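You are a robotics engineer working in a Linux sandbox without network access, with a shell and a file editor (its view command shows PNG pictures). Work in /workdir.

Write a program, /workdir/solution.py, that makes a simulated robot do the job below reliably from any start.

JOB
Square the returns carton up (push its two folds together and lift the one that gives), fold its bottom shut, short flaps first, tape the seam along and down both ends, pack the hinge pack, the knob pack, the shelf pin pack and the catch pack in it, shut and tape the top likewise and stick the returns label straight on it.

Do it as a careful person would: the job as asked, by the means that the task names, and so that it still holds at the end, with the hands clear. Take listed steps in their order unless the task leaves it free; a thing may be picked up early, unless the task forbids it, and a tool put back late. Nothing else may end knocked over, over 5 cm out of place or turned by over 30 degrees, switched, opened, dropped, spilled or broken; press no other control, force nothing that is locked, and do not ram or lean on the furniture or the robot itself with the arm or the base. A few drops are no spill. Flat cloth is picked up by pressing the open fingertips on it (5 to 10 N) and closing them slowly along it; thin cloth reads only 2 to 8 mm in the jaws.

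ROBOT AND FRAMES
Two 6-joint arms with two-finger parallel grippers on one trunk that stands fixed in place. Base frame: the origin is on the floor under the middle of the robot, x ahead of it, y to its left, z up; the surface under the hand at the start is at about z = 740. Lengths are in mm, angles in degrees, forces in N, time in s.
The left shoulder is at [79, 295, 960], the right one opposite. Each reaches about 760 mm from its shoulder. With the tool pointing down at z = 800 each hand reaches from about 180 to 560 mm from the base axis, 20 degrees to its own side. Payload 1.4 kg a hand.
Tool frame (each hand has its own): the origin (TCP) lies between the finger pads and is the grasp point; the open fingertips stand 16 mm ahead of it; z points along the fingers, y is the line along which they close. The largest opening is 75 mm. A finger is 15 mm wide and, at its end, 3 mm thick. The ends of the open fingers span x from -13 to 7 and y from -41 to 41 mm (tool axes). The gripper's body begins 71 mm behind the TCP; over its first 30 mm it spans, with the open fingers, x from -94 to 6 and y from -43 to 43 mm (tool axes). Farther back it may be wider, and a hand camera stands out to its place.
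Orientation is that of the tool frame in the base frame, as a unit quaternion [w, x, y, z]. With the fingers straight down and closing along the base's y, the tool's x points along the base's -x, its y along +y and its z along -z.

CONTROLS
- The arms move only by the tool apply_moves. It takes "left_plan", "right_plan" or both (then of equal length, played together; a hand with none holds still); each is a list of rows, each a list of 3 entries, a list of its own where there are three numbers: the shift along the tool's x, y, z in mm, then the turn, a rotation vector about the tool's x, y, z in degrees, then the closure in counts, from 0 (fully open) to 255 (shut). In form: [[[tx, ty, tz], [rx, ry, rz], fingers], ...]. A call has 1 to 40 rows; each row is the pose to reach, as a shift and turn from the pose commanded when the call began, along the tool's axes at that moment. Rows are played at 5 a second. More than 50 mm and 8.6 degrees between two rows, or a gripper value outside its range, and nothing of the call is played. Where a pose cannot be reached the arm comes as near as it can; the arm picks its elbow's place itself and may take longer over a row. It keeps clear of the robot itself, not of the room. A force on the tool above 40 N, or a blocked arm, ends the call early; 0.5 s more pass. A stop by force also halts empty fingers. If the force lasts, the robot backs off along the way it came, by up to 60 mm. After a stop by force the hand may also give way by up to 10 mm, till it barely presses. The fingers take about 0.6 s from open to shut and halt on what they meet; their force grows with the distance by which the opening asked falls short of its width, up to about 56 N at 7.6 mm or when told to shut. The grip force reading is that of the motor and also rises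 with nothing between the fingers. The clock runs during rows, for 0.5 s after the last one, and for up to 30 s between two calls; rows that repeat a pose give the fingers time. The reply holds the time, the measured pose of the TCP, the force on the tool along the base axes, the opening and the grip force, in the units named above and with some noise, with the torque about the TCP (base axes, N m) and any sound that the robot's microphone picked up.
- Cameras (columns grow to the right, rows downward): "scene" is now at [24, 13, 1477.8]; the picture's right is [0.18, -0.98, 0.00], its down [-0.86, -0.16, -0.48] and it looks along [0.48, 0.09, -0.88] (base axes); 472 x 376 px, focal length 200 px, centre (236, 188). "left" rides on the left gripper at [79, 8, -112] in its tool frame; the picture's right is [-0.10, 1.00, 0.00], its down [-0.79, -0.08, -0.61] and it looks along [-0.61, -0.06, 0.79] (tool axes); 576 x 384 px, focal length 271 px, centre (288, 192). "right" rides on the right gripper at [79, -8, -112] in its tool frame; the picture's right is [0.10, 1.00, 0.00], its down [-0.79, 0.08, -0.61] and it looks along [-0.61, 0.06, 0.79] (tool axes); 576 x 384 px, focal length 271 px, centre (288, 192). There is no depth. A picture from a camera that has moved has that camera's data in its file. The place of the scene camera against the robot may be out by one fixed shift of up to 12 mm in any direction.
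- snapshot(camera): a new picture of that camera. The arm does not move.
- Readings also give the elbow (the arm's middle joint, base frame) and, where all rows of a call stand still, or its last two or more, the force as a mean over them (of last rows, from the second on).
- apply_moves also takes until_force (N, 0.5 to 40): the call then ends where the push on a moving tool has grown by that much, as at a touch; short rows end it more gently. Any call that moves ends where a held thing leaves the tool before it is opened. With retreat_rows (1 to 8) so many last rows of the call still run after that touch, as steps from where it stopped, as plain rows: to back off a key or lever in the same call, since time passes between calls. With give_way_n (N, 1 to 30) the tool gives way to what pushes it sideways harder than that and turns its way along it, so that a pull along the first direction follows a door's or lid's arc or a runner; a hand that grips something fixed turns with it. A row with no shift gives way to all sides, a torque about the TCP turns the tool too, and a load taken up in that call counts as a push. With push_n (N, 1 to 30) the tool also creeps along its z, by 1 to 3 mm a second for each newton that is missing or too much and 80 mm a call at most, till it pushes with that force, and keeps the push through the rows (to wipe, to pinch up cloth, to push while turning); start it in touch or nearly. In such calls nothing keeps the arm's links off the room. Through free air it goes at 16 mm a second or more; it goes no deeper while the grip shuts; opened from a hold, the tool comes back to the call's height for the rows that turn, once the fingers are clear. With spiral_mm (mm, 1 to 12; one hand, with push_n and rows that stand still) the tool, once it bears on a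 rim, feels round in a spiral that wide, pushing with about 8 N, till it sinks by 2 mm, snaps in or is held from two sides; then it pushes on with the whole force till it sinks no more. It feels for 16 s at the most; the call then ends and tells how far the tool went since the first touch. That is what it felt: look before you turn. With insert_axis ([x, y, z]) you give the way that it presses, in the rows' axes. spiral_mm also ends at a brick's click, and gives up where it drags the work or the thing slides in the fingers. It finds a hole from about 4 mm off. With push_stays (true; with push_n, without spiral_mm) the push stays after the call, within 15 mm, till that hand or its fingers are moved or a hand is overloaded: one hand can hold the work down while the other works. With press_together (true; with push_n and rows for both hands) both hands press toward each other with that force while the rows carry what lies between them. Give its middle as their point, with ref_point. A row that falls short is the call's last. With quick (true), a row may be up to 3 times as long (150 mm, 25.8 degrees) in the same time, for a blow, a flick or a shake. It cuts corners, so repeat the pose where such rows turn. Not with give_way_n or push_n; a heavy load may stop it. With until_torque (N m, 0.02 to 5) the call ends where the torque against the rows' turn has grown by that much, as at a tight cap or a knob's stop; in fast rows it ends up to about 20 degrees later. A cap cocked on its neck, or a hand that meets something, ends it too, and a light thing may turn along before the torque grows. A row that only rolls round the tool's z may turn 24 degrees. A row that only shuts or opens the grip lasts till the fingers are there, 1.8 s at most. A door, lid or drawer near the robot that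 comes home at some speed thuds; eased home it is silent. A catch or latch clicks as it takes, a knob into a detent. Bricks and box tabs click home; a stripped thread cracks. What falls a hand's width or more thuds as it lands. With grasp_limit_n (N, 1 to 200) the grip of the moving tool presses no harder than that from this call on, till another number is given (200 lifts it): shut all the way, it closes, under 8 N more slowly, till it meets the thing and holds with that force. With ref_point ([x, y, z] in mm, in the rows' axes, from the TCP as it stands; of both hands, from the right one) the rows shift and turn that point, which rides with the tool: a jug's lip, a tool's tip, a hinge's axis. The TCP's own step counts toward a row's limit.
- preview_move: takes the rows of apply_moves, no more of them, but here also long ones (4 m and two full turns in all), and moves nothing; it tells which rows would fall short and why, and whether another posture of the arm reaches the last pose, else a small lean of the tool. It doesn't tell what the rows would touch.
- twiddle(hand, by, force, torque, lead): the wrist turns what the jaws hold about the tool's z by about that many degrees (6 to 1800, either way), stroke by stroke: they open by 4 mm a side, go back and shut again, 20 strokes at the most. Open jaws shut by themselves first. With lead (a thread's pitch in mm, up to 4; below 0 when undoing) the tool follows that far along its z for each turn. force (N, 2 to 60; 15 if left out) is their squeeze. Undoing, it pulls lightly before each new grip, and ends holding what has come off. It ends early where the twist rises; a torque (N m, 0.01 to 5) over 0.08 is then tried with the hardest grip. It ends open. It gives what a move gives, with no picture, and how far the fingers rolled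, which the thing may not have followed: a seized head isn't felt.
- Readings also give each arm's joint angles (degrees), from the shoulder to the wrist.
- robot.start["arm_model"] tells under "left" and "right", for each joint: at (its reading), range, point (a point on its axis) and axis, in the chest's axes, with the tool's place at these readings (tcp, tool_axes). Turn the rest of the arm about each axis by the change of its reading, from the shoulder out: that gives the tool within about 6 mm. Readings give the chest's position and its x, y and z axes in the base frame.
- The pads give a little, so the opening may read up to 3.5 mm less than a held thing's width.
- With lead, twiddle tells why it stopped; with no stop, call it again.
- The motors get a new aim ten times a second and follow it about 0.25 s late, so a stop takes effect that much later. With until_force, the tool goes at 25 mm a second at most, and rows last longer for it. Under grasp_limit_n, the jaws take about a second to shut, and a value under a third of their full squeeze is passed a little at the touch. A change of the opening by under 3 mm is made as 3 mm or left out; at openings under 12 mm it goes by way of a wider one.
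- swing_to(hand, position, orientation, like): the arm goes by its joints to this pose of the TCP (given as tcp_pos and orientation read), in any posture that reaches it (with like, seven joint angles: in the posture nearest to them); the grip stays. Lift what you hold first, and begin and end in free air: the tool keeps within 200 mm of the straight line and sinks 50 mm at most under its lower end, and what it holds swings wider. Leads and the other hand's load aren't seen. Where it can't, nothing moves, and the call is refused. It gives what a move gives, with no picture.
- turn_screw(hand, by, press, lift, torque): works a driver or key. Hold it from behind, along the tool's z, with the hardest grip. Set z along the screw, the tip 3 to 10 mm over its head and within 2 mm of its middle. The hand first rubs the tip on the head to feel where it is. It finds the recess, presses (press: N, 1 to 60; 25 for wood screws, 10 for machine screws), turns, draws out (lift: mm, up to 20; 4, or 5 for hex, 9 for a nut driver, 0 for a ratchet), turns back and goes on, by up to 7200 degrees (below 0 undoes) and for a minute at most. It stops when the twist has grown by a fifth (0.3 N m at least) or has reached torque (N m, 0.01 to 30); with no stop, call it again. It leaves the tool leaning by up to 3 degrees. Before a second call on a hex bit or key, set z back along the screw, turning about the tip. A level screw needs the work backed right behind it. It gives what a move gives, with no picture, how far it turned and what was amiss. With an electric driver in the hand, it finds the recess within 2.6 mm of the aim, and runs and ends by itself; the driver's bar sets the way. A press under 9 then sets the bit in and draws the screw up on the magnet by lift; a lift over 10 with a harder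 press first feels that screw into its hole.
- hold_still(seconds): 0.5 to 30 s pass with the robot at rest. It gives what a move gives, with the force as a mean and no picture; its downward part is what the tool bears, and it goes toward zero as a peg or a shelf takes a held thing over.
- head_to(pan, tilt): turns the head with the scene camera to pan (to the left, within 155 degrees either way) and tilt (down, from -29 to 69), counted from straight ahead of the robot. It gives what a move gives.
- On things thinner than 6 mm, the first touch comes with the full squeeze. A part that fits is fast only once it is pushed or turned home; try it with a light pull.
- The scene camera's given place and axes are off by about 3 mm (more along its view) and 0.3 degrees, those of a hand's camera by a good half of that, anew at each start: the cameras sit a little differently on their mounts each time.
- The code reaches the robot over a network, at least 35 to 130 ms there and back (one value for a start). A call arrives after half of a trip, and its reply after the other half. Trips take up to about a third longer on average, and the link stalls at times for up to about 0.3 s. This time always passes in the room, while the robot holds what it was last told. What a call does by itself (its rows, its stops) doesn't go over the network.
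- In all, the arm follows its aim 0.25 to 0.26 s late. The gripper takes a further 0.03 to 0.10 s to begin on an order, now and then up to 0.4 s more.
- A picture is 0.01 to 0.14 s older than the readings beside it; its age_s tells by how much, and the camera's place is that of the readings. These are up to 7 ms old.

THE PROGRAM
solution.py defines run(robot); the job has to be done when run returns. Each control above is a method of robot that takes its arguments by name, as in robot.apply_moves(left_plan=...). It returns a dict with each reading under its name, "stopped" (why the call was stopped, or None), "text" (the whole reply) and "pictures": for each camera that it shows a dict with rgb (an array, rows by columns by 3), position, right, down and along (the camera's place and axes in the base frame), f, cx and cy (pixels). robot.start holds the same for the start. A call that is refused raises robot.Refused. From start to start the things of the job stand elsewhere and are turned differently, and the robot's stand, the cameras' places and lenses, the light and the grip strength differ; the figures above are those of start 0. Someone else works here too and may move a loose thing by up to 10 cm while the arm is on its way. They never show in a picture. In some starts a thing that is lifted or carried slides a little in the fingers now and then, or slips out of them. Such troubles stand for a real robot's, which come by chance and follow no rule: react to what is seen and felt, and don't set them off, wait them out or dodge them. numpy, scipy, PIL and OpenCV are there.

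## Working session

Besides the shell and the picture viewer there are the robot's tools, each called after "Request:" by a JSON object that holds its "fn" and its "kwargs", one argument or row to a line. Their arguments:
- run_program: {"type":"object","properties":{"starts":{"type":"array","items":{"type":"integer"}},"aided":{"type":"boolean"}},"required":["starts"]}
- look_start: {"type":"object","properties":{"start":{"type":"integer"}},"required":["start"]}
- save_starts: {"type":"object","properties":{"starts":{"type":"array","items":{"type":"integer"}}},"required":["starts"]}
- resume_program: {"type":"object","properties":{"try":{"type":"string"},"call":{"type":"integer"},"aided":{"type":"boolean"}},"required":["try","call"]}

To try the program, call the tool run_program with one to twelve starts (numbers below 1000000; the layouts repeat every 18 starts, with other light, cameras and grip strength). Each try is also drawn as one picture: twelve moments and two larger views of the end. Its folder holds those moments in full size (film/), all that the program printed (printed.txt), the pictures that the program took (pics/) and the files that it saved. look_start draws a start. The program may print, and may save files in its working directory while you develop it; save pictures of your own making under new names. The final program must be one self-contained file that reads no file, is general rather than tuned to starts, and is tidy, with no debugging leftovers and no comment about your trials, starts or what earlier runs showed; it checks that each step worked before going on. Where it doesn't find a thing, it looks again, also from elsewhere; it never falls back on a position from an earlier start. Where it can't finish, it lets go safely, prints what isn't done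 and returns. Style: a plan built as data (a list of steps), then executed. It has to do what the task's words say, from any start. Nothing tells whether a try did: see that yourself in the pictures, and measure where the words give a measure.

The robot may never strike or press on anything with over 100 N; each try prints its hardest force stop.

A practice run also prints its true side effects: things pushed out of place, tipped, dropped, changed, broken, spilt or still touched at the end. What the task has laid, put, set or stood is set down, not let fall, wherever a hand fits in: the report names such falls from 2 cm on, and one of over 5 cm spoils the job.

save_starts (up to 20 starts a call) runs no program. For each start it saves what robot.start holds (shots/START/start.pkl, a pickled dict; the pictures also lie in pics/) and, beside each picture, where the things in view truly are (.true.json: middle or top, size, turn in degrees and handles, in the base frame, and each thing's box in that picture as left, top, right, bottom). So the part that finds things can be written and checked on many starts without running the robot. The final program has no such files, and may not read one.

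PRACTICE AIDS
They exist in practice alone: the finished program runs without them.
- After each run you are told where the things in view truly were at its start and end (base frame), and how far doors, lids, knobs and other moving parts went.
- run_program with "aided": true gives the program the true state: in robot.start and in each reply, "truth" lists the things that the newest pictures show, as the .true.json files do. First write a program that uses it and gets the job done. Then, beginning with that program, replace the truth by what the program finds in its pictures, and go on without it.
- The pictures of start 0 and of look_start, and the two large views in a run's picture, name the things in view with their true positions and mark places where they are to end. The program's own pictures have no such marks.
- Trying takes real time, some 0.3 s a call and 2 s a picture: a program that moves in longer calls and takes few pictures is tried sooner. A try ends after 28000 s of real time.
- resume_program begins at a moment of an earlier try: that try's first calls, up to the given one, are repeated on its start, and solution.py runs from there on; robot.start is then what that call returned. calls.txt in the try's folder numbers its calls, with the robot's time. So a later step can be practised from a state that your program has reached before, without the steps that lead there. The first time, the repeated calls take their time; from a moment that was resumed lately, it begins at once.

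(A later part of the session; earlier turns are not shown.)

```bash
cd /workdir; cat src/j_run.py src/c_rig.py src/e_plan.py
```

```text
from i_steps import *


# ---------------------------------------------------------------- the plan and its execution

# Each step: what it does, and its actions. An action skips what is done already and checks its own result.
PLAN = [
    ("find the things", [("survey",)]),
    ("lay the tape gun ready", [("park_gun",)]),
    ("square the carton up", [("make_room",), ("slide",), ("realign",), ("square",)]),
    ("stand it bottom up", [("realign",), ("square",), ("stand_up",)]),
    ("fold the bottom shut", [("shift", 134), ("tip_short",), ("fold_short", 142),
                              ("fold_long", 1), ("fold_long", -1), ("crease_long",)]),
    ("tape the bottom", [("park_gun",), ("shift", 134), ("tape",), ("inspect_tape",)]),
    ("turn the carton over", [("turn_over",)]),
    *[(f"pack the {name}", [("stow", name)]) for name in SLOTS],
    ("fold the top shut", [("shift", 55), ("tip_short",), ("fold_short", 134),
                           ("fold_long", 1), ("fold_long", -1), ("crease_long",)]),
    ("tape the top", [("park_gun",), ("shift", 55), ("tape",), ("inspect_tape",)]),
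    ("stick the label on", [("take_label",), ("stick_label",), ("inspect_label",)]),
    ("put the tape gun back", [("return_gun",)]),
]
ATTEMPTS = 6


class Worker(Job):
    """Carries out steps, and starts a step afresh when something has gone wrong in it."""

    def __init__(self, robot):
        super().__init__(robot)
        self.lost = []

    def withdraw(self, hand):
        """Takes the push off, opens empty fingers a little, and backs off the way that has most room."""
        now = hand.pose()
        gap = hand.aim.gap if hand.thing else min(75, hand.gap + 16)
        self.go(hand, Way(now, gap), rest=2)
        ways = unit(np.outer((0, 0.5, 1, 2, 9), Z) - now.R[:, 2])
        blocks, others = self.blocks(*self.lost), self.other(hand).outline()
        stages = [Stage(now + ways * far, np.arange(len(ways)), blocks, gap, others, leeway=15) for far in range(12, 61, 12)]
        cost = sum(rate(hand, [stage]) for stage in stages)
        if hand.arm.inverse(now + ways[cost.argmin()] * 60)[1] > 3:
            self.go(hand, now + ways[cost.argmin()] * 60, step=15, rest=1)

    def free_hands(self):
        """Notes what has been dropped, takes the hands off the work, and sets down what they still hold."""
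        for hand in self.hands:
            if not hand.thing:
                hand.let_go()
            elif abs(hand.gap + 2 - hand.thing.width) > 8:
                self.lost.append(hand.thing)
                hand.let_go()
        for action, hand in itertools.product((self.withdraw, self.aside), self.hands):
            if action == self.withdraw or hand.thing not in self.things:
                with contextlib.suppress(Failure):
                    action(hand)
        for hand in self.hands:
            if hand.thing in self.things:
                self.aside(self.other(hand))
                self.put(hand, hand.thing.rest)
        self.aside()

    def recover(self):
        self.free_hands()
        if self.carton in self.things:
            self.look(self.carton)
            if self.carton.stands:
                self.look_at_flaps()
            elif self.carton.lean < 80 and max(self.carton.angles.values()) < 60:
                self.look_at_lean()
        while self.lost:
            thing = self.lost[-1]
            if isinstance(thing, Pack) and self.carton.stands and norm(thing.pose.p - self.carton.pose.p) < 260:
                if self.sees_inside(thing) or not self.lies_outside(thing):
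                    self.things.remove(thing)
            elif thing in self.things:
                self.seek(thing)
            self.lost.pop()

    def act(self, action, *details):
        getattr(self, action)(*details)
        self.carton.guesses = []

    def carry_out(self, words, actions):
        for self.attempt in range(ATTEMPTS):
            try:
                if self.attempt:
                    self.recover()
                for action in actions:
                    self.act(*action)
                return True
            except (Failure, self.robot.Refused) as trouble:
                print(f"{words}: {trouble}")
        return False

    def work(self, plan):
        """Returns the steps that are not done."""
        left = list(plan)
        while left and self.carry_out(*left[0]):
            left.pop(0)
        self.carry_out("take the hands away", [("free_hands" if left else "aside",)])
        return left


def run(robot):
    left = Worker(robot).work(PLAN)
    print("Not done: " + "; ".join(words for words, _ in left) if left else "The job is done.")
from b_arm import *


# ---------------------------------------------------------------- moving the hands

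class Way:
    """A waypoint: tool pose, finger gap, and a force to exert at a point of the tool."""

    def __init__(self, pose=None, gap=None, push=(0, 0, 0), at=(0, 0, 0)):
        self.pose, self.gap = pose, gap
        self.push, self.at = np.array(push, float), np.array(at, float)

    def within(self, frame):
        return Way(frame @ self.pose, self.gap, frame.R @ self.push, self.at)


class Hand:
    """One arm's readings and command, and what it holds. arm is the true one, nominal is what the readings assume."""
    adrift = False

    def __init__(self, name, reading):
        self.name = name
        self.arm, self.nominal = Arm(name), Arm(name)
        self.arm.base = self.nominal.base.turned(Y, -0.9, vec(0, 0, 960)) - 1.2 * Z
        self.offset = np.zeros(6)
        self.let_go()
        self.update(reading)
        self.sent = self.nominal.forward(self.q)
        self.aim = Way(self.sent, self.gap)
        self.aim.pose = self.pose()

    def hold(self, thing, grip):
        """Notes that the thing rides with the tool, whose pose in the thing's frame is grip."""
        self.thing, self.grip, self.held = thing, grip, thing.at(grip.inv()).balls()
        self.weight, self.weight_at = thing.weight, grip.inv() @ thing.balance

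    def let_go(self):
        self.thing, self.held, self.weight, self.weight_at = None, np.zeros((0, 4)), 0.0, np.zeros(3)

    def update(self, reading):
        self.q = np.delete(np.array(reading[self.name + "_joint angles"], float), 2)
        self.gap = reading[self.name + "_finger_gap"]
        self.squeeze = reading[self.name + "_finger_force"]
        self.force = np.array(reading[self.name + "_contact_force"], float)

    def load(self, q, way):
        """The joint torques that it takes to carry the held thing and to push as the waypoint says."""
        return self.arm.torques(q, way.pose @ (way.at, self.weight_at), (way.push, Z * self.weight)).sum(axis=0)

    def posture(self):
        """The links' true angles."""
        q = self.q + self.offset
        return q + self.arm.sag(q) - Arm.FLEX * self.load(q, self.aim)

    def pose(self):
        return self.arm.forward(self.posture())

    def tool(self, gap=None, touching=False):
        """Balls round the tool and its load. For work by touch, the fingertips may come closer."""
        balls = self.arm.tool_outline(self.gap if gap is None else gap)
        if touching:
            balls[:, 3] -= np.maximum(0, 16 - 0.3 * (TIP[2] - balls[:, 2]))
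        return np.vstack([balls, self.held])

    def outline(self, pose=None, gap=None):
        q = self.posture() if pose is None else self.arm.inverse(pose)[0]
        return self.arm.outline(q, self.tool(gap))

    def command(self, way):
        """The pose that the motors have to aim at for the waypoint, with the push and the load's sag."""
        q = self.arm.inverse(way.pose)[0]
        aim = q - self.offset - self.arm.sag(q) + (Arm.GIVE + Arm.FLEX) * self.load(q, way)
        return self.nominal.forward(np.clip(aim, Arm.LOW + 0.5, Arm.HIGH - 0.5))


class Rig:
    """Moves the hands through true poses, allowing for joint offsets and soft joints."""

    def __init__(self, robot):
        self.robot = robot
        self.reading = robot.start
        self.left, self.right = self.hands = [Hand(name, robot.start) for name in HANDS]
        self.lenses = {camera: np.zeros(6) for camera in HANDS + ("scene",)}
        self.tints = {camera: np.zeros(3) for camera in self.lenses}

    def take(self, reading):
        self.reading = reading
        for hand in self.hands:
            hand.update(reading)
            if hand.thing:
                hand.thing.pose = hand.pose() @ hand.grip.inv()
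        return reading

    def other(self, hand):
        return self.right if hand is self.left else self.left

    def go(self, hand, *ways, **options):
        self.move({hand: ways}, **options)

    def move(self, paths, step=30.0, turn=7.0, rest=0, **options):
        """Plays one list of waypoints for each hand given, all equally long."""
        last = {hand: hand.aim for hand in paths}
        rows = {hand: [] for hand in paths}
        for stage in zip(*paths.values()):
            goal, count = {}, 1
            for hand, way in zip(paths, stage):
                a, way = last[hand], way if isinstance(way, Way) else Way(way)
                at = way.at if way.at.any() or not a.push.any() else a.at
                goal[hand] = b = Way(a.pose if way.pose is None else way.pose,
                                     a.gap if way.gap is None else way.gap, way.push, at)
                shift, angle = a.pose.distance(b.pose)
                shift = max(shift, norm(a.pose @ at - b.pose @ at)) + 2.5 * norm(b.push - a.push)
                count = max(count, math.ceil(shift / step - 1e-6), math.ceil(angle / turn - 1e-6))
            for hand in paths:
                a, b = last[hand], goal[hand]
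                rows[hand] += [Way(a.pose.toward(b.pose, part, b.at), b.gap, a.push + (b.push - a.push) * part, b.at)
                               for part in np.arange(1, count + 1) / count]
            last = goal
        self.play({hand: ways + ways[-1:] * rest for hand, ways in rows.items()}, options)

    def play(self, rows, options, patience=12):
        queue, before = [], {hand: hand.sent for hand in rows}
        for ways in zip(*rows.values()):
            poses = {hand: hand.command(way) for hand, way in zip(rows, ways)}
            sizes = [before[hand].distance(poses[hand]) for hand in rows]
            count = max(1, max(math.ceil(max(shift / 48, angle / 8.3)) for shift, angle in sizes))
            queue += [{hand: (before[hand].toward(poses[hand], k / count), way) for hand, way in zip(rows, ways)}
                      for k in range(1, count + 1)]
            before = poses
        while queue:
            count = 1
            while count < min(40, len(queue)) and all(
                    hand.sent.distance(queue[count][hand][0])[1] < 160 for hand in rows):
                count += 1
            part, queue = queue[:count], queue[count:]
            plans = {}
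            for hand in rows:
                steps = [(hand.sent.inv() @ row[hand][0], row[hand][1].gap) for row in part]
                plans[hand.name + "_plan"] = [[pose.p.tolist(), rotvec(pose.R).tolist(), 255 * max(0, 1 - gap / 75)]
                                              for pose, gap in steps]
            self.take(self.robot.apply_moves(**plans, **options))
            why = self.reading["stopped"] or "".join(re.findall(".*out of reach.*", self.reading["text"]))
            if why:
                count = int((re.findall(r"row (\d+)", why) or [count])[0])
                self.halted(part[:count], why)
                if not (patience and self.harmless(why)):
                    raise Failure("a move was cut short: " + why)
                rest = {hand: [row[hand][1] for row in part[count:] + queue] for hand in rows}
                return self.play(rest, options, patience - 1)
            for hand in rows:
                hand.sent, hand.aim = part[-1][hand]

    def harmless(self, why):
        """Whether a row has only fallen a little short, or a thing that is said to be lost is still in the jaws."""
        if "left the tool" in why:
            return all(hand.gap > 1.5 and hand.squeeze > 10 for hand in self.hands if f"{hand.name} hand" in why)
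        short = re.search(r"short by ([\d.]+) mm and ([\d.]+)", why)
        return not self.reading["stopped"] and short and max(map(float, short.groups())) <= 8

    def halted(self, rows, why):
        """After a stop the command is the measured pose, or lies on the path as far as the tool got."""
        for hand in rows[0]:
            now = hand.nominal.forward(hand.q)
            path = [(hand.sent, hand.aim)] + [row[hand] for row in rows]
            tries = [(a[0].toward(b[0], part), a[1], b[1], part)
                     for a, b in list(zip(path, path[1:]))[-6:] for part in np.linspace(0, 1, 11)]
            sent, a, b, part = min(tries, key=lambda t: np.dot(t[0].distance(now), (1, 2)))
            hand.sent, hand.aim = sent, Way(a.pose.toward(b.pose, part), b.gap, b.push, b.at)
            hand.adrift = True
        for hand in self.hands:
            if "now the measured" in why or f"{hand.name} hand out of reach" in why:
                hand.sent, hand.aim, hand.adrift = hand.nominal.forward(hand.q), Way(hand.pose(), hand.aim.gap), True

    def anchor(self, hand):
        """Gives the hand's command anew, as a place, since a halt leaves it known only roughly."""
        with contextlib.suppress(self.robot.Refused):
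            self.take(self.robot.swing_to(hand=hand.name, position=hand.sent.p.tolist(),
                                          orientation=np.roll(Rotation.from_matrix(hand.sent.R).as_quat(), 1).tolist(),
                                          like=list(self.reading[hand.name + "_joint angles"])))
            hand.adrift = False
from d_things import *


# ---------------------------------------------------------------- planning

FAR, LINK_MARGIN = 40.0, 10.0


def attitudes():
    """Tool orientations all over the lower hemisphere and a little beyond."""
    ways = [(lean, swing, roll) for lean in range(0, 101, 10)
            for swing in np.linspace(0, 360, max(1, round(30 * sind(lean))), endpoint=False)
            for roll in range(0, 360, 15)]
    lean, swing, roll = np.array(ways).T
    return rot(Z, swing) @ rot(Y, -lean) @ rot(Z, roll - swing) @ DOWN


ATTITUDES = attitudes()


def clearance(balls, blocks, others=None):
    """The least gap, up to FAR, between each set of balls and the blocks or other balls."""
    flat = balls.reshape(-1, 4)
    gaps = np.full(len(flat), FAR)
    *places, radii = flat.T.copy()
    low, high = places - (radii + FAR), places + (radii + FAR)

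    def near(a, b):
        close = (high[2] > a[2]) & (low[2] < b[2])
        for k in (0, 1):
            close &= (high[k] > a[k]) & (low[k] < b[k])
        return np.flatnonzero(close)

    for block in blocks:
        reach = np.abs(block.pose.R) @ block.half
        some = near(block.pose.p - reach, block.pose.p + reach)
        if len(some):
            gaps[some] = np.minimum(gaps[some], block.gaps(flat[some]))
    sizes = np.digitize(others[:, 3], (3, 12, 20, 40, 52, 60, 65, 70)) if others is not None else ()
    for part in [others[sizes == size] for size in set(sizes)]:
        part[:, 3] += LINK_MARGIN * (part[:, 3] > 40)
        some = near((part[:, :3] - part[:, 3:]).min(axis=0), (part[:, :3] + part[:, 3:]).max(axis=0))
        distance, nearest = spatial.cKDTree(part[:, :3]).query(flat[some, :3], distance_upper_bound=100 + part[:, 3].max())
        gaps[some] = np.minimum(gaps[some], distance - part[nearest % len(part), 3] - flat[some, 3])
    return gaps.reshape(balls.shape[:-1]).min(axis=-1)


def strain(room, gap):
    """The cost of a posture that is short of joint room or of clearance."""
    return np.maximum(0, 18 - room) ** 2 / 8 + np.maximum(0, 16 - gap) ** 2 / 4 + 1e3 * ((room < 3) | (gap < 2))


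class Stage:
    """Tool poses that would all do at one moment, with a cost for each and what is in the way then.

    The hand must also have room when it is moved by each of the shifts, and with a load that it has yet to take.
    It may come nearer by leeway where what is in the way gives."""

    def __init__(self, poses, cost, blocks, gap=0.0, others=None, shifts=(), load=np.zeros((0, 4)), leeway=0):
        self.poses, self.cost, self.blocks, self.gap, self.others = poses[:], cost, blocks, gap, others
        self.shifts, self.load, self.leeway = [np.zeros(3), *shifts], load, leeway

    def clearance(self, hand, q):
        tool = np.vstack([hand.tool(self.gap, touching=True), self.load])
        return self.leeway + np.concatenate([clearance(hand.arm.outline(q[k:k + 300], tool), self.blocks, self.others)
                                             for k in range(0, len(q), 300)])


def choose(hand, stages, keep=250, smooth=1.0):
    """The best pose of each stage, such that the arm moves little between them, and the worst cost."""
    layers = []
    for stage in stages:
        q, room = map(np.array, zip(*[hand.arm.inverse(stage.poses + shift) for shift in stage.shifts]))
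        cost = stage.cost + strain(room.min(axis=0), FAR)
        best = np.argsort(cost)[:keep * 3]
        cost = cost[best] + strain(90, np.min([stage.clearance(hand, shifted[best]) for shifted in q], axis=0))
        order = np.argsort(cost)[:keep]
        layers.append((best[order], q[0, best[order]], cost[order]))
    total, back = layers[0][2], []
    for (_, before, _), (_, q, cost) in zip(layers, layers[1:]):
        sums = total + smooth * ((q[:, None] - before) ** 2).sum(-1) / 100
        back.append(sums.argmin(axis=1))
        total = cost + sums.min(axis=1)
    picks = [total.argmin()]
    for links in reversed(back):
        picks.insert(0, links[picks[0]])
    return ([stage.poses[layer[0][k]] for stage, layer, k in zip(stages, layers, picks)],
            max(layer[2][k] for layer, k in zip(layers, picks)))


def rate(hand, stages, keep=2000):
    """For stages whose poses go together by their index, as with a grip that is kept: the cost of each index."""
    postures = [[hand.arm.inverse(stage.poses + shift) for shift in stage.shifts] for stage in stages]
    rooms = [np.min([room for _, room in shifted], axis=0) for shifted in postures]
    cost = sum(stage.cost for stage in stages) + strain(np.min(rooms, axis=0), FAR)
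    best, gaps = np.argsort(cost)[:np.clip((cost < 1e3).sum(), 1, keep)], np.zeros(len(cost))
    gaps[best] = np.min([stage.clearance(hand, q[best]) for stage, shifted in zip(stages, postures) for q, _ in shifted], axis=0)
    return cost + strain(90, gaps)


def ever_closer(stages):
    """Tries for a plan: first with the full margins round the arm, then with less of them."""
    for extra in (0, 4, 4):
        for stage in stages:
            stage.leeway += extra
        yield


def route(hand, goal, tool, blocks, others):
    """Postures that lead from the hand's aim to the goal posture, clear of everything; None if none is found."""
    arm = hand.arm
    start = arm.inverse(hand.aim.pose)[0]
    ends = arm.outline(np.array([start, goal]), tool)
    slack = np.minimum(clearance(ends, blocks, others), arm.camera_room(np.array([start, goal])))
    if slack[1] < -8 or arm.room(goal) < 1:
        return None

    def length(a, b):
        return np.abs((a - b) * (1.5, 1.5, 1.2, 1, 1, 0.8)).max(axis=-1) + 0.1 * norm(a - b)

    def free(q, wanted):
        balls = arm.outline(q, tool)
        moved = norm(balls[:, None, :, :3] - ends[..., :3])[..., :len(tool)].mean(axis=-1)
        need = np.minimum(wanted, (slack - 1 + 0.15 * moved).min(axis=1))
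        return np.minimum(clearance(balls, blocks, others), arm.camera_room(q)) >= need

    def joined(a, b, wanted):
        return free(line(a, b, 3 + int(length(a, b) / 4))[1:-1], wanted).all()

    rng = np.random.default_rng(0)
    for wanted, count in ((25, 150), (25, 500), (12, 500), (4, 500)):
        if joined(start, goal, wanted):
            return [goal]
        vias = start + (goal - start) * rng.uniform(0, 1, (count, 1))
        vias += (rng.normal(size=(count, 6)) * (20, 20, 25, 30, 25, 25) - (0, 18, 5, 0, 0, 0)) * rng.uniform(
            0.2, 1.3, (count, 1))
        shifted = [arm.inverse(arm.forward(end) + rng.normal(size=(count // 4, 3)) * 90)[0] for end in (start, goal)]
        vias = np.vstack([vias, *shifted])
        vias = vias[(arm.room(vias) > 8) & (np.abs(vias[:, 4] - 90) < 68)]
        vias = vias[free(vias, wanted + 10)]
        outward, inward = [], []
        for via in vias[np.argsort(length(start, vias) + length(vias, goal))][:count // 4]:
            first, second = joined(start, via, wanted), joined(via, goal, wanted)
            if first and second:
                return [via, goal]
            outward += [via] * bool(first)
            inward += [via] * bool(second)
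        pairs = sorted(itertools.product(outward, inward),
                       key=lambda p: length(start, p[0]) + length(*p) + length(p[1], goal))
        for a, b in pairs[::1 + len(pairs) // 60]:
            if joined(a, b, wanted):
                return [a, b, goal]
    return None


class Bench(Rig):
    """The robot with what it knows of the things before it."""

    def __init__(self, robot):
        super().__init__(robot)
        self.things = []

    def blocks(self, *without):
        without += self.left.thing, self.right.thing
        return TRUNK + [block for thing in self.things if thing not in without for block in thing.blocks()]

    def plan(self, hand, stages, what, **options):
        for _ in ever_closer(stages):
            poses, cost = choose(hand, stages, **options)
            if cost < 1e3:
                return poses
        raise NoRoom(f"the {hand.name} hand has no room to {what}")

    def best_grip(self, stages, what, hands=None):
        """The hand and the index of the poses that suit all the stages best."""
        for _ in ever_closer(stages):
            cost, hand = min(((rate(hand, stages), hand) for hand in hands or self.hands), key=lambda option: option[0].min())
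            if cost.min() < 1e3:
                return hand, cost.argmin()
        raise NoRoom(f"no hand has room to {what}")

    def plan_grip(self, stages, what, hands=None):
        hand, index = self.best_grip(stages, what, hands)
        return hand, [stage.poses[index] for stage in stages]

    def travel(self, hand, pose, gap=None, rest=2, without=()):
        """Takes the hand to the pose through free air."""
        gap = hand.aim.gap if gap is None else gap
        tool = hand.tool(hand.gap if hand.thing else gap)
        postures = route(hand, hand.arm.inverse(pose)[0], tool, self.blocks(*without), self.other(hand).outline())
        if postures is None:
            raise Failure(f"no free way for the {hand.name} hand")
        ways, before = [], hand.arm.inverse(hand.aim.pose)[0]
        for q in postures:
            poses = hand.arm.forward(line(before, q, 60))
            steps = [poses[k].distance(poses[k + 1]) for k in range(59)]
            count = math.ceil(max(np.max(steps, axis=0) * 59 / (40, 8)) + 0.01)
            ways += [Way(hand.arm.forward(posture), gap) for posture in line(before, q, count + 1)[1:]]
            ways += ways[-1:] * (rest if q is postures[-1] else 1)
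            before = q
        self.play({hand: ways}, {})
        if hand.adrift:
            self.anchor(hand)
```

```bash
cd /workdir; cat src/b_arm.py src/h_look.py; sed -n 1,110p src/d_things.py
```

```text
from a_geo import *


# ---------------------------------------------------------------- the arms

TIP = vec(-1, 0, 16)


def finger_outline():
    """Points on the edges of one finger, whose pad lies in the plane y = 0."""
    levels = [(16, -8, 7, 3), (0, -25, 8, 7), (-20, -45, 9, 14), (-35, -66, 10, 22), (-48, -95, 10, 30),
              (-66, -95, 10, 30)]
    points = []
    for a, b in zip(levels, levels[1:]):
        for z, back, front, thick in line(a, b, 3)[:2]:
            for x in np.linspace(back, front, 2 + int((front - back) / 30)):
                points += [(x, 0, z, 0), (x, thick, z, 0)]
    return np.array(points)


FINGER = finger_outline()
GRIPPER = np.array([(x, y, -78, 8) for x in np.linspace(-86, -2, 5) for y in np.linspace(-37, 37, 4)]
                   + [(-44, 0, z, 30) for z in (-105, -125, -145, -166)] + [(-82, 0, -98, 14)]
                   + [(x, 0, -123, 5) for x in (0, 15, 30, 45, 60)], float)


class Arm:
    """Closed-form kinematics of one arm. Joint angles are in degrees; arrays of postures are allowed."""
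    LOW = vec(-148, -88, 2, -88, 2, -118)
    HIGH = vec(173, 118, 175, 88, 178, 118)
    HUB, UPPER, FORE, CRANK, WRIST = 19.9, 264.1, 252.3, 13.82, 74.0
    TOOL = vec(43.95, 0, 166.3)
    # Degrees for each N m: how far the motors give, and how far the links bend beyond the motors' readings.
    GIVE, FLEX = vec(0.29, 0.16, 0.2, 2.9, 3.8, 4.8), vec(0.05, 0.04, 0.07, 0.5, 0.8, 0.8)

    def __init__(self, hand):
        self.side = 1 if hand == "right" else -1
        self.base = Pose((60, -300 * self.side, 959.6))

    def joints(self, q):
        """Shoulder, elbow, wrist pitch joint and wrist centre."""
        out = rot(Z, self.side * q[..., 0])[..., 0]
        pitch = np.cumsum(q[..., 1:4], axis=-1) - (0, self.CRANK, 0)
        points = [out * self.HUB]
        for k, length in enumerate((self.UPPER, self.FORE, self.WRIST)):
            points.append(points[-1] + length * (out * sind(pitch[..., k, None]) + Z * cosd(pitch[..., k, None])))
        return [self.base @ point for point in points]

    def forward(self, q):
        s = self.side
        R = (self.base.R @ rot(Z, s * q[..., 0]) @ rot(Y, q[..., 1:4].sum(-1) - 180) @ rot(X, s * (90 - q[..., 4]))
             @ DOWN @ rot(Z, s * q[..., 5]))
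        return Pose(self.joints(q)[3] + R @ self.TOOL, R)

    def inverse(self, pose):
        """Joint angles for the pose, and the degrees left to the nearest joint stop."""
        s, pose = self.side, self.base.inv() @ pose
        w = pose.p - pose.R @ self.TOOL
        swing = heading(w)
        R = rot(Z, -swing) @ pose.R
        yaw = np.degrees(np.arcsin(np.clip(R[..., 1, 2], -1, 1)))
        pitch = atan2d(R[..., 0, 2], R[..., 2, 2]) % 360
        r = norm(w[..., :2]) - self.HUB - self.WRIST * sind(pitch)
        z = w[..., 2] - self.WRIST * cosd(pitch)
        c = (r * r + z * z - self.UPPER ** 2 - self.FORE ** 2) / (2 * self.UPPER * self.FORE)
        bend = np.degrees(np.arccos(np.clip(c, -1, 1)))
        upper = atan2d(r, z) - atan2d(self.FORE * sind(bend), self.UPPER + self.FORE * cosd(bend))
        elbow = bend + self.CRANK
        q = np.stack([s * swing, upper, elbow, pitch - upper - elbow, 90 - s * yaw,
                      s * atan2d(R[..., 1, 0], R[..., 1, 1])], axis=-1)
        return q, self.room(q) - 200 * np.maximum(0, c - 1)

    def room(self, q):
        return np.minimum(np.minimum(q - self.LOW, self.HIGH - q).min(axis=-1), q[..., 2] - self.CRANK - 15)

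    def camera_room(self, q):
        """How much nearer the hand's camera may come to the upper arm."""
        return norm(self.forward(q) @ (82, 0, -120) - line(*self.joints(q)[:2], 8)).min(axis=0) - 90

    def torques(self, q, points, forces):
        """The torque about each joint (columns) of each force at its point (rows)."""
        s = self.side
        shoulder, elbow, wrist, centre = self.joints(q)
        swing = rot(Z, s * q[0])
        nod = swing @ rot(Y, q[1:4].sum() - 180)
        turns = np.array([s * Z, *[swing @ Y] * 3, -s * nod @ X, -s * nod @ rot(X, s * (90 - q[4])) @ Z])
        levers = np.array(points)[:, None] - (self.base.p, shoulder, elbow, wrist, centre, centre)
        return (np.cross(levers, np.array(forces)[:, None]) * turns).sum(axis=-1) / 1000

    def sag(self, q):
        """How far the links bend under their own weight."""
        points = *self.joints(q)[1:], self.forward(q) @ (-37, 0, -111)
        borne = np.arange(6) < vec(2, 3, 4, 6)[:, None]
        return self.FLEX * (self.torques(q, points, np.outer((-12, -9, -4, -9), Z)) * borne).sum(axis=0)

    def tool_outline(self, gap):
        finger = FINGER + (0, gap / 2, 0, 0)
        return np.vstack([finger, finger * (1, -1, 1, 1), GRIPPER, [(82, -8 * self.side, -120, 17)]])

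    def parts(self, q, gap):
        """The arm and its fingers, as sets of balls whose hulls cover them."""
        finger = FINGER + (0, gap / 2, 0, 0)
        rack = np.array([(x, y, -56, 2) for x in (-90, 12) for y in (-gap / 2 - 33, gap / 2 + 33)])
        parts = [finger, finger * (1, -1, 1, 1), rack, *np.split(self.tool_outline(gap)[2 * len(finger):], (20, 25))]
        return [carried(self.forward(q), part) for part in parts] + np.split(self.outline(q, finger[:0]), (4, 12))

    def outline(self, q, tool):
        """Balls that cover the arm's links, after those that ride with the tool."""
        shoulder, elbow, wrist, centre = self.joints(q)
        hinge = rot(Z, self.side * q[..., 0])[..., 1]
        back = np.cross(hinge, centre - wrist) / -self.WRIST
        crank = elbow + 0.2 * (wrist - elbow) + 0.24 * np.cross(wrist - elbow, hinge)
        points = np.concatenate([line(shoulder, elbow, 6)[2:], [crank], line(elbow, wrist, 8)[1:],
                                 line(wrist + 30 * back, centre + 65 * back, 3), [centre + 35 * back]])
        points = np.moveaxis(points, 0, -2)
        radii = np.broadcast_to(np.r_[[45] * 4, 59, np.linspace(72, 45, 7), [34] * 3, 30], points.shape[:-1])
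        links = np.concatenate([points, radii[..., None]], axis=-1)
        return np.concatenate([carried(self.forward(q), tool), links], axis=-2)
from g_fit import *


# ---------------------------------------------------------------- looking

# Postures from which the hands' cameras see the table in overlapping views, with all joints well apart.
VIEWS = {"left": [(57, 29, 93, 76, 126, 49), (-7, -35, 135, 50, 63, 75), (-7, -32, 146, 46, 55, 90),
                  (38, 39, 102, -21, 42, 96), (40, 49, 55, 70, 40, -2), (50, 46, 63, 70, 110, -85),
                  (52, 7, 135, -21, 99, -103)],
         "right": [(38, 35, 75, 48, 44, 33), (-50, 6, 148, 22, 20, 102), (-84, -2, 137, 21, 45, 107),
                   (15, 27, 97, 77, 137, 39), (78, -35, 145, 74, 150, -40), (42, 15, 116, 23, 75, -105),
                   (-8, 4, 111, 63, 80, -23)]}
CLEARLY = 0.68
CAMERA, SIGHT = vec(79, 0, -113), unit((-0.3, 0, 0.95))

PACKS = {"hinge pack": ((85, 52, 40), (-0.6, -0.41, -0.52)), "knob pack": ((70, 50, 38), (-0.6, -0.55, 0)),
         "shelf pin pack": ((80, 45, 30), (-0.6, 0.6, -0.16)), "catch pack": ((65, 50, 35), (-0.5, 0.39, 0.27))}


class Unseen(Thing):
    """The space that the hands keep out of while the things on the table are not known."""
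    parts = [box((450, 0, 780), (600, 1800, 76)), box((630, -150, 873), (200, 700, 280)),
             box((400, 450, 1100), (1200, 100, 900))]


class Eyes(Bench):
    """Finds the things and keeps track of them."""

    def __init__(self, robot):
        super().__init__(robot)
        self.table, self.leaflet = Table("table", Pose(Z * TABLE)), Leaflet("leaflet", level(0, 0, TABLE + 133, -90))
        self.carton, self.feeder = Carton("carton"), Feeder("label feeder", Pose(Z * (TABLE + 37)))
        self.gun = Gun("tape gun", Pose(Z * (TABLE + 29)))
        self.packs = {name: Pack(name, *looks) for name, looks in PACKS.items()}

    def picture(self, camera, subject=None):
        return Picture(self.robot.snapshot(camera=camera)["pictures"][camera], camera, self, subject)

    def pictures_of(self, thing):
        """New pictures from the scene camera and from each hand's camera that has the thing in view."""
        rays = [hand.pose().inv() @ thing.balls(60)[:, :3] - CAMERA for hand in self.hands]
        return [self.picture("scene")] + [self.picture(hand.name, thing) for hand, ray in zip(self.hands, rays)
                                          if np.mean((unit(ray) @ SIGHT > 0.8) & (norm(ray) < 520)) > 0.15]

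    def screens(self, thing):
        return [block for other in self.things if other not in (thing, self.table) for block in other.looks()]

    def aside(self, *hands):
        """Takes the hands high up, out of the scene camera's view."""
        for hand in hands or self.hands:
            pose = hand.arm.forward(vec(0, -30, 75, 60, 90, 0))
            if max(hand.aim.pose.distance(pose)) > 5:
                self.travel(hand, pose, rest=0)

    def tour(self):
        """Pictures of the whole table from the hands' cameras, and last from the scene camera."""
        pictures, unseen = [], Unseen("unseen", Pose())
        self.things.append(unseen)
        self.aside(self.right)
        for hand in self.hands:
            for view in VIEWS[hand.name]:
                pose = hand.arm.forward(vec(*view) + hand.offset)
                with contextlib.suppress(Failure):
                    if clearance(hand.outline(pose, 75), self.blocks()) > 4:
                        self.travel(hand, pose, None if hand.thing else 75)
                        pictures.append(self.picture(hand.name))
            self.aside(hand)
        self.things.remove(unseen)
        return pictures + [self.picture("scene")]

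    def peek(self, target, toward=-Z, distances=(250, 300, 350), hands=None):
        """A picture of the target from a hand's camera that looks about in the given direction."""
        rays = ATTITUDES @ SIGHT
        off = np.degrees(np.arccos(np.clip(rays @ unit(toward), -1, 1)))
        index, distance = grid(np.flatnonzero(off < 45), distances)
        index = index.astype(int)
        poses = placed(CAMERA, target - rays[index] * distance[:, None], ATTITUDES[index])
        stage = Stage(poses, off[index] ** 2 / 40 + (distance - distances[0]) / 20, self.blocks(), 75, leeway=-15)
        hand, (pose,) = self.plan_grip([stage], "look", hands)
        self.aside(self.other(hand))
        self.travel(hand, pose, None if hand.thing else 75)
        return self.picture(hand.name)

    def spots(self, thing, twin, pictures):
        return spots_of(twin, pictures, self.table.looks()[0], self.screens(thing), 3)

    def find(self, thing, pictures, variants):
        """Searches the whole table for the thing. True if the pictures surely show it."""
        others, options = self.screens(thing), []
        for twin in variants:
            if not thing.colour:
                found, _ = hunt(twin, pictures[-1:], others, *thing.range)
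                options.append(fit(found, best_views(found, pictures, 6), others))
                continue
            for spot in self.spots(thing, twin, pictures):
                options.append(hunt(twin, pictures, others, spot, 20 + 0.6 * norm(twin.parts[0].half)))
                if options[-1][1] > CLEARLY + 0.08:
                    break
        return self.accept(thing, *likeliest(options), pictures)

    def accept(self, thing, found, share, pictures):
        if share > found.sure:
            vars(thing).update(vars(found))
        return share > found.sure

    def survey(self):
        self.robot.head_to(pan=-10, tilt=62)
        self.things = []
        pictures = self.tour()
        for camera, tint in self.tints.items():
            seen = [picture.colours(MAP[40:300:6, 120:780:6]) for picture in pictures if picture.camera == camera]
            tint += np.median(np.vstack([colours[shown] for colours, shown in seen]), axis=0)
        self.find(self.carton, pictures[-1:], [self.carton])
        calibrate(self, pictures, self.carton.blocks())
        for thing in (self.table, self.carton, self.leaflet, self.feeder, self.gun, *self.packs.values()):
            if not self.find(thing, pictures, [thing]):
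                self.seek(thing, pictures)
            self.things.append(thing)
        self.carton.turn = 60

    def glance(self, thing):
        """Corrects the thing's pose from new pictures, with the hands where they are. True if it is seen."""
        pictures = self.pictures_of(thing)
        return self.accept(thing, *fit(thing, pictures, self.screens(thing)), pictures)

    def follows(self, thing):
        """Whether the scene camera sees the thing about so, whichever way it is tilted."""
        x, share, _ = refine(lambda x: thing.at(nudged(thing.pose, x)).looks(), (6, 6, 6, 4, 3, 3), [self.picture("scene")],
                             self.screens(self.carton), (8, 5, 3, 1.5))
        self.watch(f"follows {share:.2f} {np.round(x)}")
        return share > 0.5

    def look(self, thing):
        """Finds the thing anew: at its place, near it, and at last from elsewhere. Returns how it has moved."""
        before, pictures, screens = thing.pose, self.pictures_of(thing), self.screens(thing)
        options = [fit(thing, pictures, screens)]
        if options[0][1] < CLEARLY:
            for twin in thing.variants():
                found, share = hunt(twin, pictures, screens, twin.pose @ twin.mark, 125)
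                options.append((found, share - 0.05 * (found.pose.distance(twin.pose)[0] > 30)))
        if not self.accept(thing, *likeliest(options), pictures):
            self.seek(thing)
            raise Moved(f"the {thing.name} had to be looked for")
        return thing.pose @ before.inv()

    def seek(self, thing, pictures=()):
        """Looks for the thing with the hands out of the way, then closely at likely spots, and at last all over."""
        self.aside()
        pictures = [*pictures, self.picture("scene")]
        if self.find(thing, pictures, thing.variants()):
            return
        for spot in self.spots(thing, thing, pictures) if thing.colour and self.leaflet in self.things else ():
            with contextlib.suppress(Failure):
                pictures.insert(0, self.peek(spot))
                if self.find(thing, pictures, thing.variants()):
                    return
        if not self.find(thing, self.tour(), thing.variants()):
            raise Failure(f"the {thing.name} is not to be seen")

    def look_at_flaps(self):
        """Finds the carton and its upper flaps, however far these are from where they should be."""
        carton, angles = self.carton, np.arange(-24, 93, 4)
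        self.look(carton)
        if carton.taped:
            return
        pictures, screens = self.pictures_of(carton), self.screens(carton)
        covered = max(carton.angles[1, Carton.LONG, side] for side in (1, -1)) > 20
        for key in itertools.product([1], (Carton.SHORT, Carton.LONG)[int(covered):], (1, -1)):
            others = carton.blocks(key) + screens
            score = np.array([support(carton.leaf(key, angle), pictures, others) for angle in angles])
            if score.max() > max(0.33, score[np.abs(angles - carton.angles[key]) < 7].max(initial=0) + 0.15):
                carton.angles[key] = float(angles[score.argmax()])

    def look_at_lean(self):
        """Finds how far the lying carton is out of square, which hardly shows from above."""
        carton, pictures = self.carton, []
        for hand in self.hands:
            out = hand.arm.side * carton.pose.R[:, 0]
            with contextlib.suppress(Failure):
                pictures.append(self.peek(carton.pose.p + 110 * out, -out - Z, (300, 350), [hand]))
        self.aside()
        pictures.append(self.picture("scene"))
        options = [fit(carton.sheared(lean, 1), pictures, self.screens(carton)) for lean in (carton.lean, 0, 12, 24, 36, 48, 60)]
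        self.watch("floor leans " + " ".join(f"{t.lean:.0f}:{share:.2f}" for t, share in options))
        self.accept(carton, *max(options, key=lambda option: option[1]), pictures)
        carton.guesses = []

    def sees_inside(self, pack):
        """Whether a look into the open carton shows the pack's colour."""
        x, y = grid(range(-104, 105, 3), range(-76, 77, 3))
        points = self.carton.pose @ np.column_stack([x, y, np.full(len(x), -10)])
        found, _ = likeness(self.peek(points.mean(axis=0), -Z, (300, 330, 360), [self.right]), points, pack.colour)
        return (found > 0.3).sum() > 10

    def lies_outside(self, pack):
        """Whether a search of the table finds the pack, and elsewhere than in the carton."""
        with contextlib.suppress(Failure):
            self.seek(pack)
            return (np.abs(self.carton.pose.inv() @ pack.pose.p)[:2] > (110, 80)).any()
        return False

    def bare_of_tape(self):
        """The parts of the carton's upper seam and end walls on which no tape is seen."""
        carton, across = self.carton, np.outer((-9, -3, 3, 9, -58, -46, 46, 58), Y)

        def covered(picture, stations):
            colours, shown = picture.colours(carton.pose @ (stations[:, None] + across))
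            redder = colours[:, :4, 1].mean(axis=1) - colours[:, 4:, 1].mean(axis=1)
            return (redder > 0.06) & shown.all(axis=1)

        bare = []
        for name, stations, out, hand in (("seam", line((-100, 0, 55), (100, 0, 55), 11), Z, self.left),
                                          ("left end", line((-114, 0, 42), (-114, 0, 22), 3), -X, self.left),
                                          ("right end", line((114, 0, 42), (114, 0, 22), 3), X, self.right)):
            seen = covered(self.picture("scene"), stations) if out is Z else np.zeros(len(stations), bool)
            for steep in (0.8, 0.4):
                if not seen.all():
                    seen |= covered(self.peek(carton.pose @ stations.mean(axis=0), -carton.pose.R @ (out + Z * steep),
                                              (200, 250, 300), [hand]), stations)
            bare += [name] * int((~seen).sum() > 1)
        return bare

    def confirm(self, thing, *poses):
        """The poses, which were planned for the thing, adjusted to where it is now."""
        before, parts = thing.pose, thing.parts
        change = self.look(thing)
        shift, turn = before.distance(thing.pose)
        if shift > 12 or turn > 8 or thing.parts is not parts:
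            raise Moved(f"the {thing.name} has moved")
        return [change @ pose for pose in poses]

    def check_grip(self, hand, least=0):
        """Finds how the held thing sits in the jaws. Returns its slip in mm and degrees, unless that is under least."""
        thing, tool, before = hand.thing, hand.pose(), hand.grip
        pictures, screens = self.pictures_of(thing), self.screens(thing)
        options = []
        for along, out, pitch in [(0, 0, 0), *itertools.product((-12, 0, 12), (0, 12), (-16, 0, 16))]:
            def held(x):
                return thing.at(nudged(tool, x + (along, 0, out, 0, pitch, 0)) @ before.inv())

            x, share, _ = refine(lambda x: held(x).looks(), (8, 3, 8, 2, 8, 3), pictures, screens, (8, 5, 3, 1.5))
            options.append((share, held(x), np.hypot(*held(x).pose.distance(thing.pose))))
            if share > 0.75:
                break
        share, found, slip = max(options, key=lambda option: option[0] - option[2] / 300)
        if slip >= least and self.accept(thing, found, share, pictures):
            hand.hold(thing, thing.pose.inv() @ tool)
        return before.distance(hand.grip)
from c_rig import *


# ---------------------------------------------------------------- the things of the job

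TABLE = 740.0
TRUNK = [Block(Pose((30, 0, 885)), (240, 810, 30)), Block(Pose((15, 5, 1200)), (40, 40, 640)),
         Block(Pose((30, 0, 785)), (260, 880, 170))]
WIDE_TRUNK = Block(TRUNK[0].pose, 2 * TRUNK[0].half + 30)


def box(middle, size, sides=4):
    return Block(Pose(middle), size, sides)


class Thing:
    """Something on the table. In its own frame, the blocks parts cover it, and the edges of the blocks shown are
    those that pictures show. It has its colour about its point mark, and on the whole no less yellowness than pallor.
    One without a colour is looked for within its range (middle, reach). Its looks may be turned by up to turn,
    and a share sure of its edges has to be seen."""
    parts = shown = colour = None
    mark, turn, weight, balance = np.zeros(3), 180, 0.0, np.zeros(3)
    spread, sure, pallor, misses = (8, 8, 6), 0.68, -np.inf, 0

    def __init__(self, name, pose):
        self.name, self.pose = name, pose

    def at(self, pose):
        twin = copy.copy(self)
        twin.pose = pose
        return twin

    def changed(self, x):
        return self.at(self.pose.turned(Z, x[2], self.pose.p) + (x[0], x[1], 0))

    def variants(self):
        """The ways in which it may lie after a fall."""
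        return [self]

    def settle(self):
        """Takes the pose that it falls into when it is let go."""

    def blocks(self):
        return [block.at(self.pose) for block in self.parts]

    def looks(self):
        return [block.at(self.pose) for block in self.shown] if self.shown else self.blocks()

    def balls(self, spacing=25.0):
        return np.vstack([block.balls(spacing) for block in self.blocks()])


class Table(Thing):
    """The table, and the wall along its left edge."""
    parts = [box((0, 0, -50), (900, 2000, 100)), box((0, 720, 300), (1400, 100, 1200))]
    shown, turn, sure, range = [box((0, 0, -12), (700, 1300, 24))], 3, 0.5, ((500, -180), 300)


class Leaflet(Thing):
    shown = [Block(Pose((0, -20, 2), rot(X, -30)), (420, 3, 300))]
    parts = shown + [box((0, 30, 0), (420, 60, 130))]
    colour, turn = (0.28, -0.19, -0.23), 45


class Feeder(Thing):
    LABEL = box((0, -26.5, 38), (76, 114, 0.4))
    shown = [box((0, 3.5, -0.5), (119, 107, 73)), LABEL]
    parts = [shown[0], box((0, -67, 0), (92, 40, 78))]
    colour = (-0.47, -0.25, -0.32)


class Pack(Thing):
    turn, squeeze = 90, 22

    def __init__(self, name, size, colour):
        super().__init__(name, Pose(Z * (TABLE + size[2] / 2)))
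        self.size, self.width, self.colour, self.parts = vec(*size), size[1], colour, [box((0, 0, 0), size)]

    def variants(self):
        length, width, height = sorted(self.size, reverse=True)
        packs = [Pack(self.name, size, self.colour)
                 for size in ((length, width, height), (length, height, width), (width, height, length))]
        return [pack.at(level(*self.pose.p[:2], pack.pose.p[2], self.pose.yaw)) for pack in packs]


class Label(Thing):
    """Its origin is where it is held. As an obstacle it is as thick as its free end may droop."""
    parts, shown, width = [box((0, 43, -25), (76, 114, 50))], [box((0, 43, 0), (76, 114, 0.4))], 0
    colour, mark, sure = (0.4, -0.21, -0.26), vec(0, 43, 0), 0.5


class Gun(Thing):
    """x runs from the handle to the roller, and z is up while the gun lies on its side plate.

    After a fall it may rest at another roll about x. RESTS has the pitch, the height and the handle's width for each."""
    ROLLER, TAPE, HANDLE = vec(141, -50.5, 0), vec(36.5, 9, 0), vec(-93, -18.5, 0)
    RESTS = {0: (0, 29, 22), 180: (0, 29, 22), 90: (6.4, 46.5, 33), -90: (21.2, 48.7, 33)}
    weight, balance, width, squeeze, roll = 5.0, vec(10, -5, 0), 22, 200, 0
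    parts = [box((-90, -18.5, 0), (129, 22, 34)), box((36, 9, 0), (109, 72, 58)), box((36, 9, 0), (72, 109, 58)),
             box((108, -22, 0), (36, 50, 58)), box((141, -45, 0), (24, 35, 58))]
    shown = [box((36.5, 9, 1.3), (107, 107, 47.5), 24), box((36.5, 9, 25.3), (72, 72, 0.4), 18),
             box((140.5, -51, 1.5), (24, 24, 51), 10), Block(Pose((-93.5, -18.5, 0), rot(Y, 90)), (33, 22, 121), 8)]
    PLATE, SIDE = box((19, -9, -27.5), (120, 60, 3)), box((19, -9, -22), (120, 60, 14))
    colour, mark = (-0.1, 0.55, -0.21), vec(36, 9, 25)

    def rolled(self, roll):
        pitch, height, width = self.RESTS[roll]
        twin = self.at(level(*self.pose.p[:2], TABLE + height, self.pose.yaw) @ Pose(R=rot(Y, -pitch) @ rot(X, roll)))
        twin.roll, twin.width = roll, width
        twin.mark, twin.sure = (Gun.HANDLE, 0.6) if roll else (Gun.mark, Gun.sure)
```

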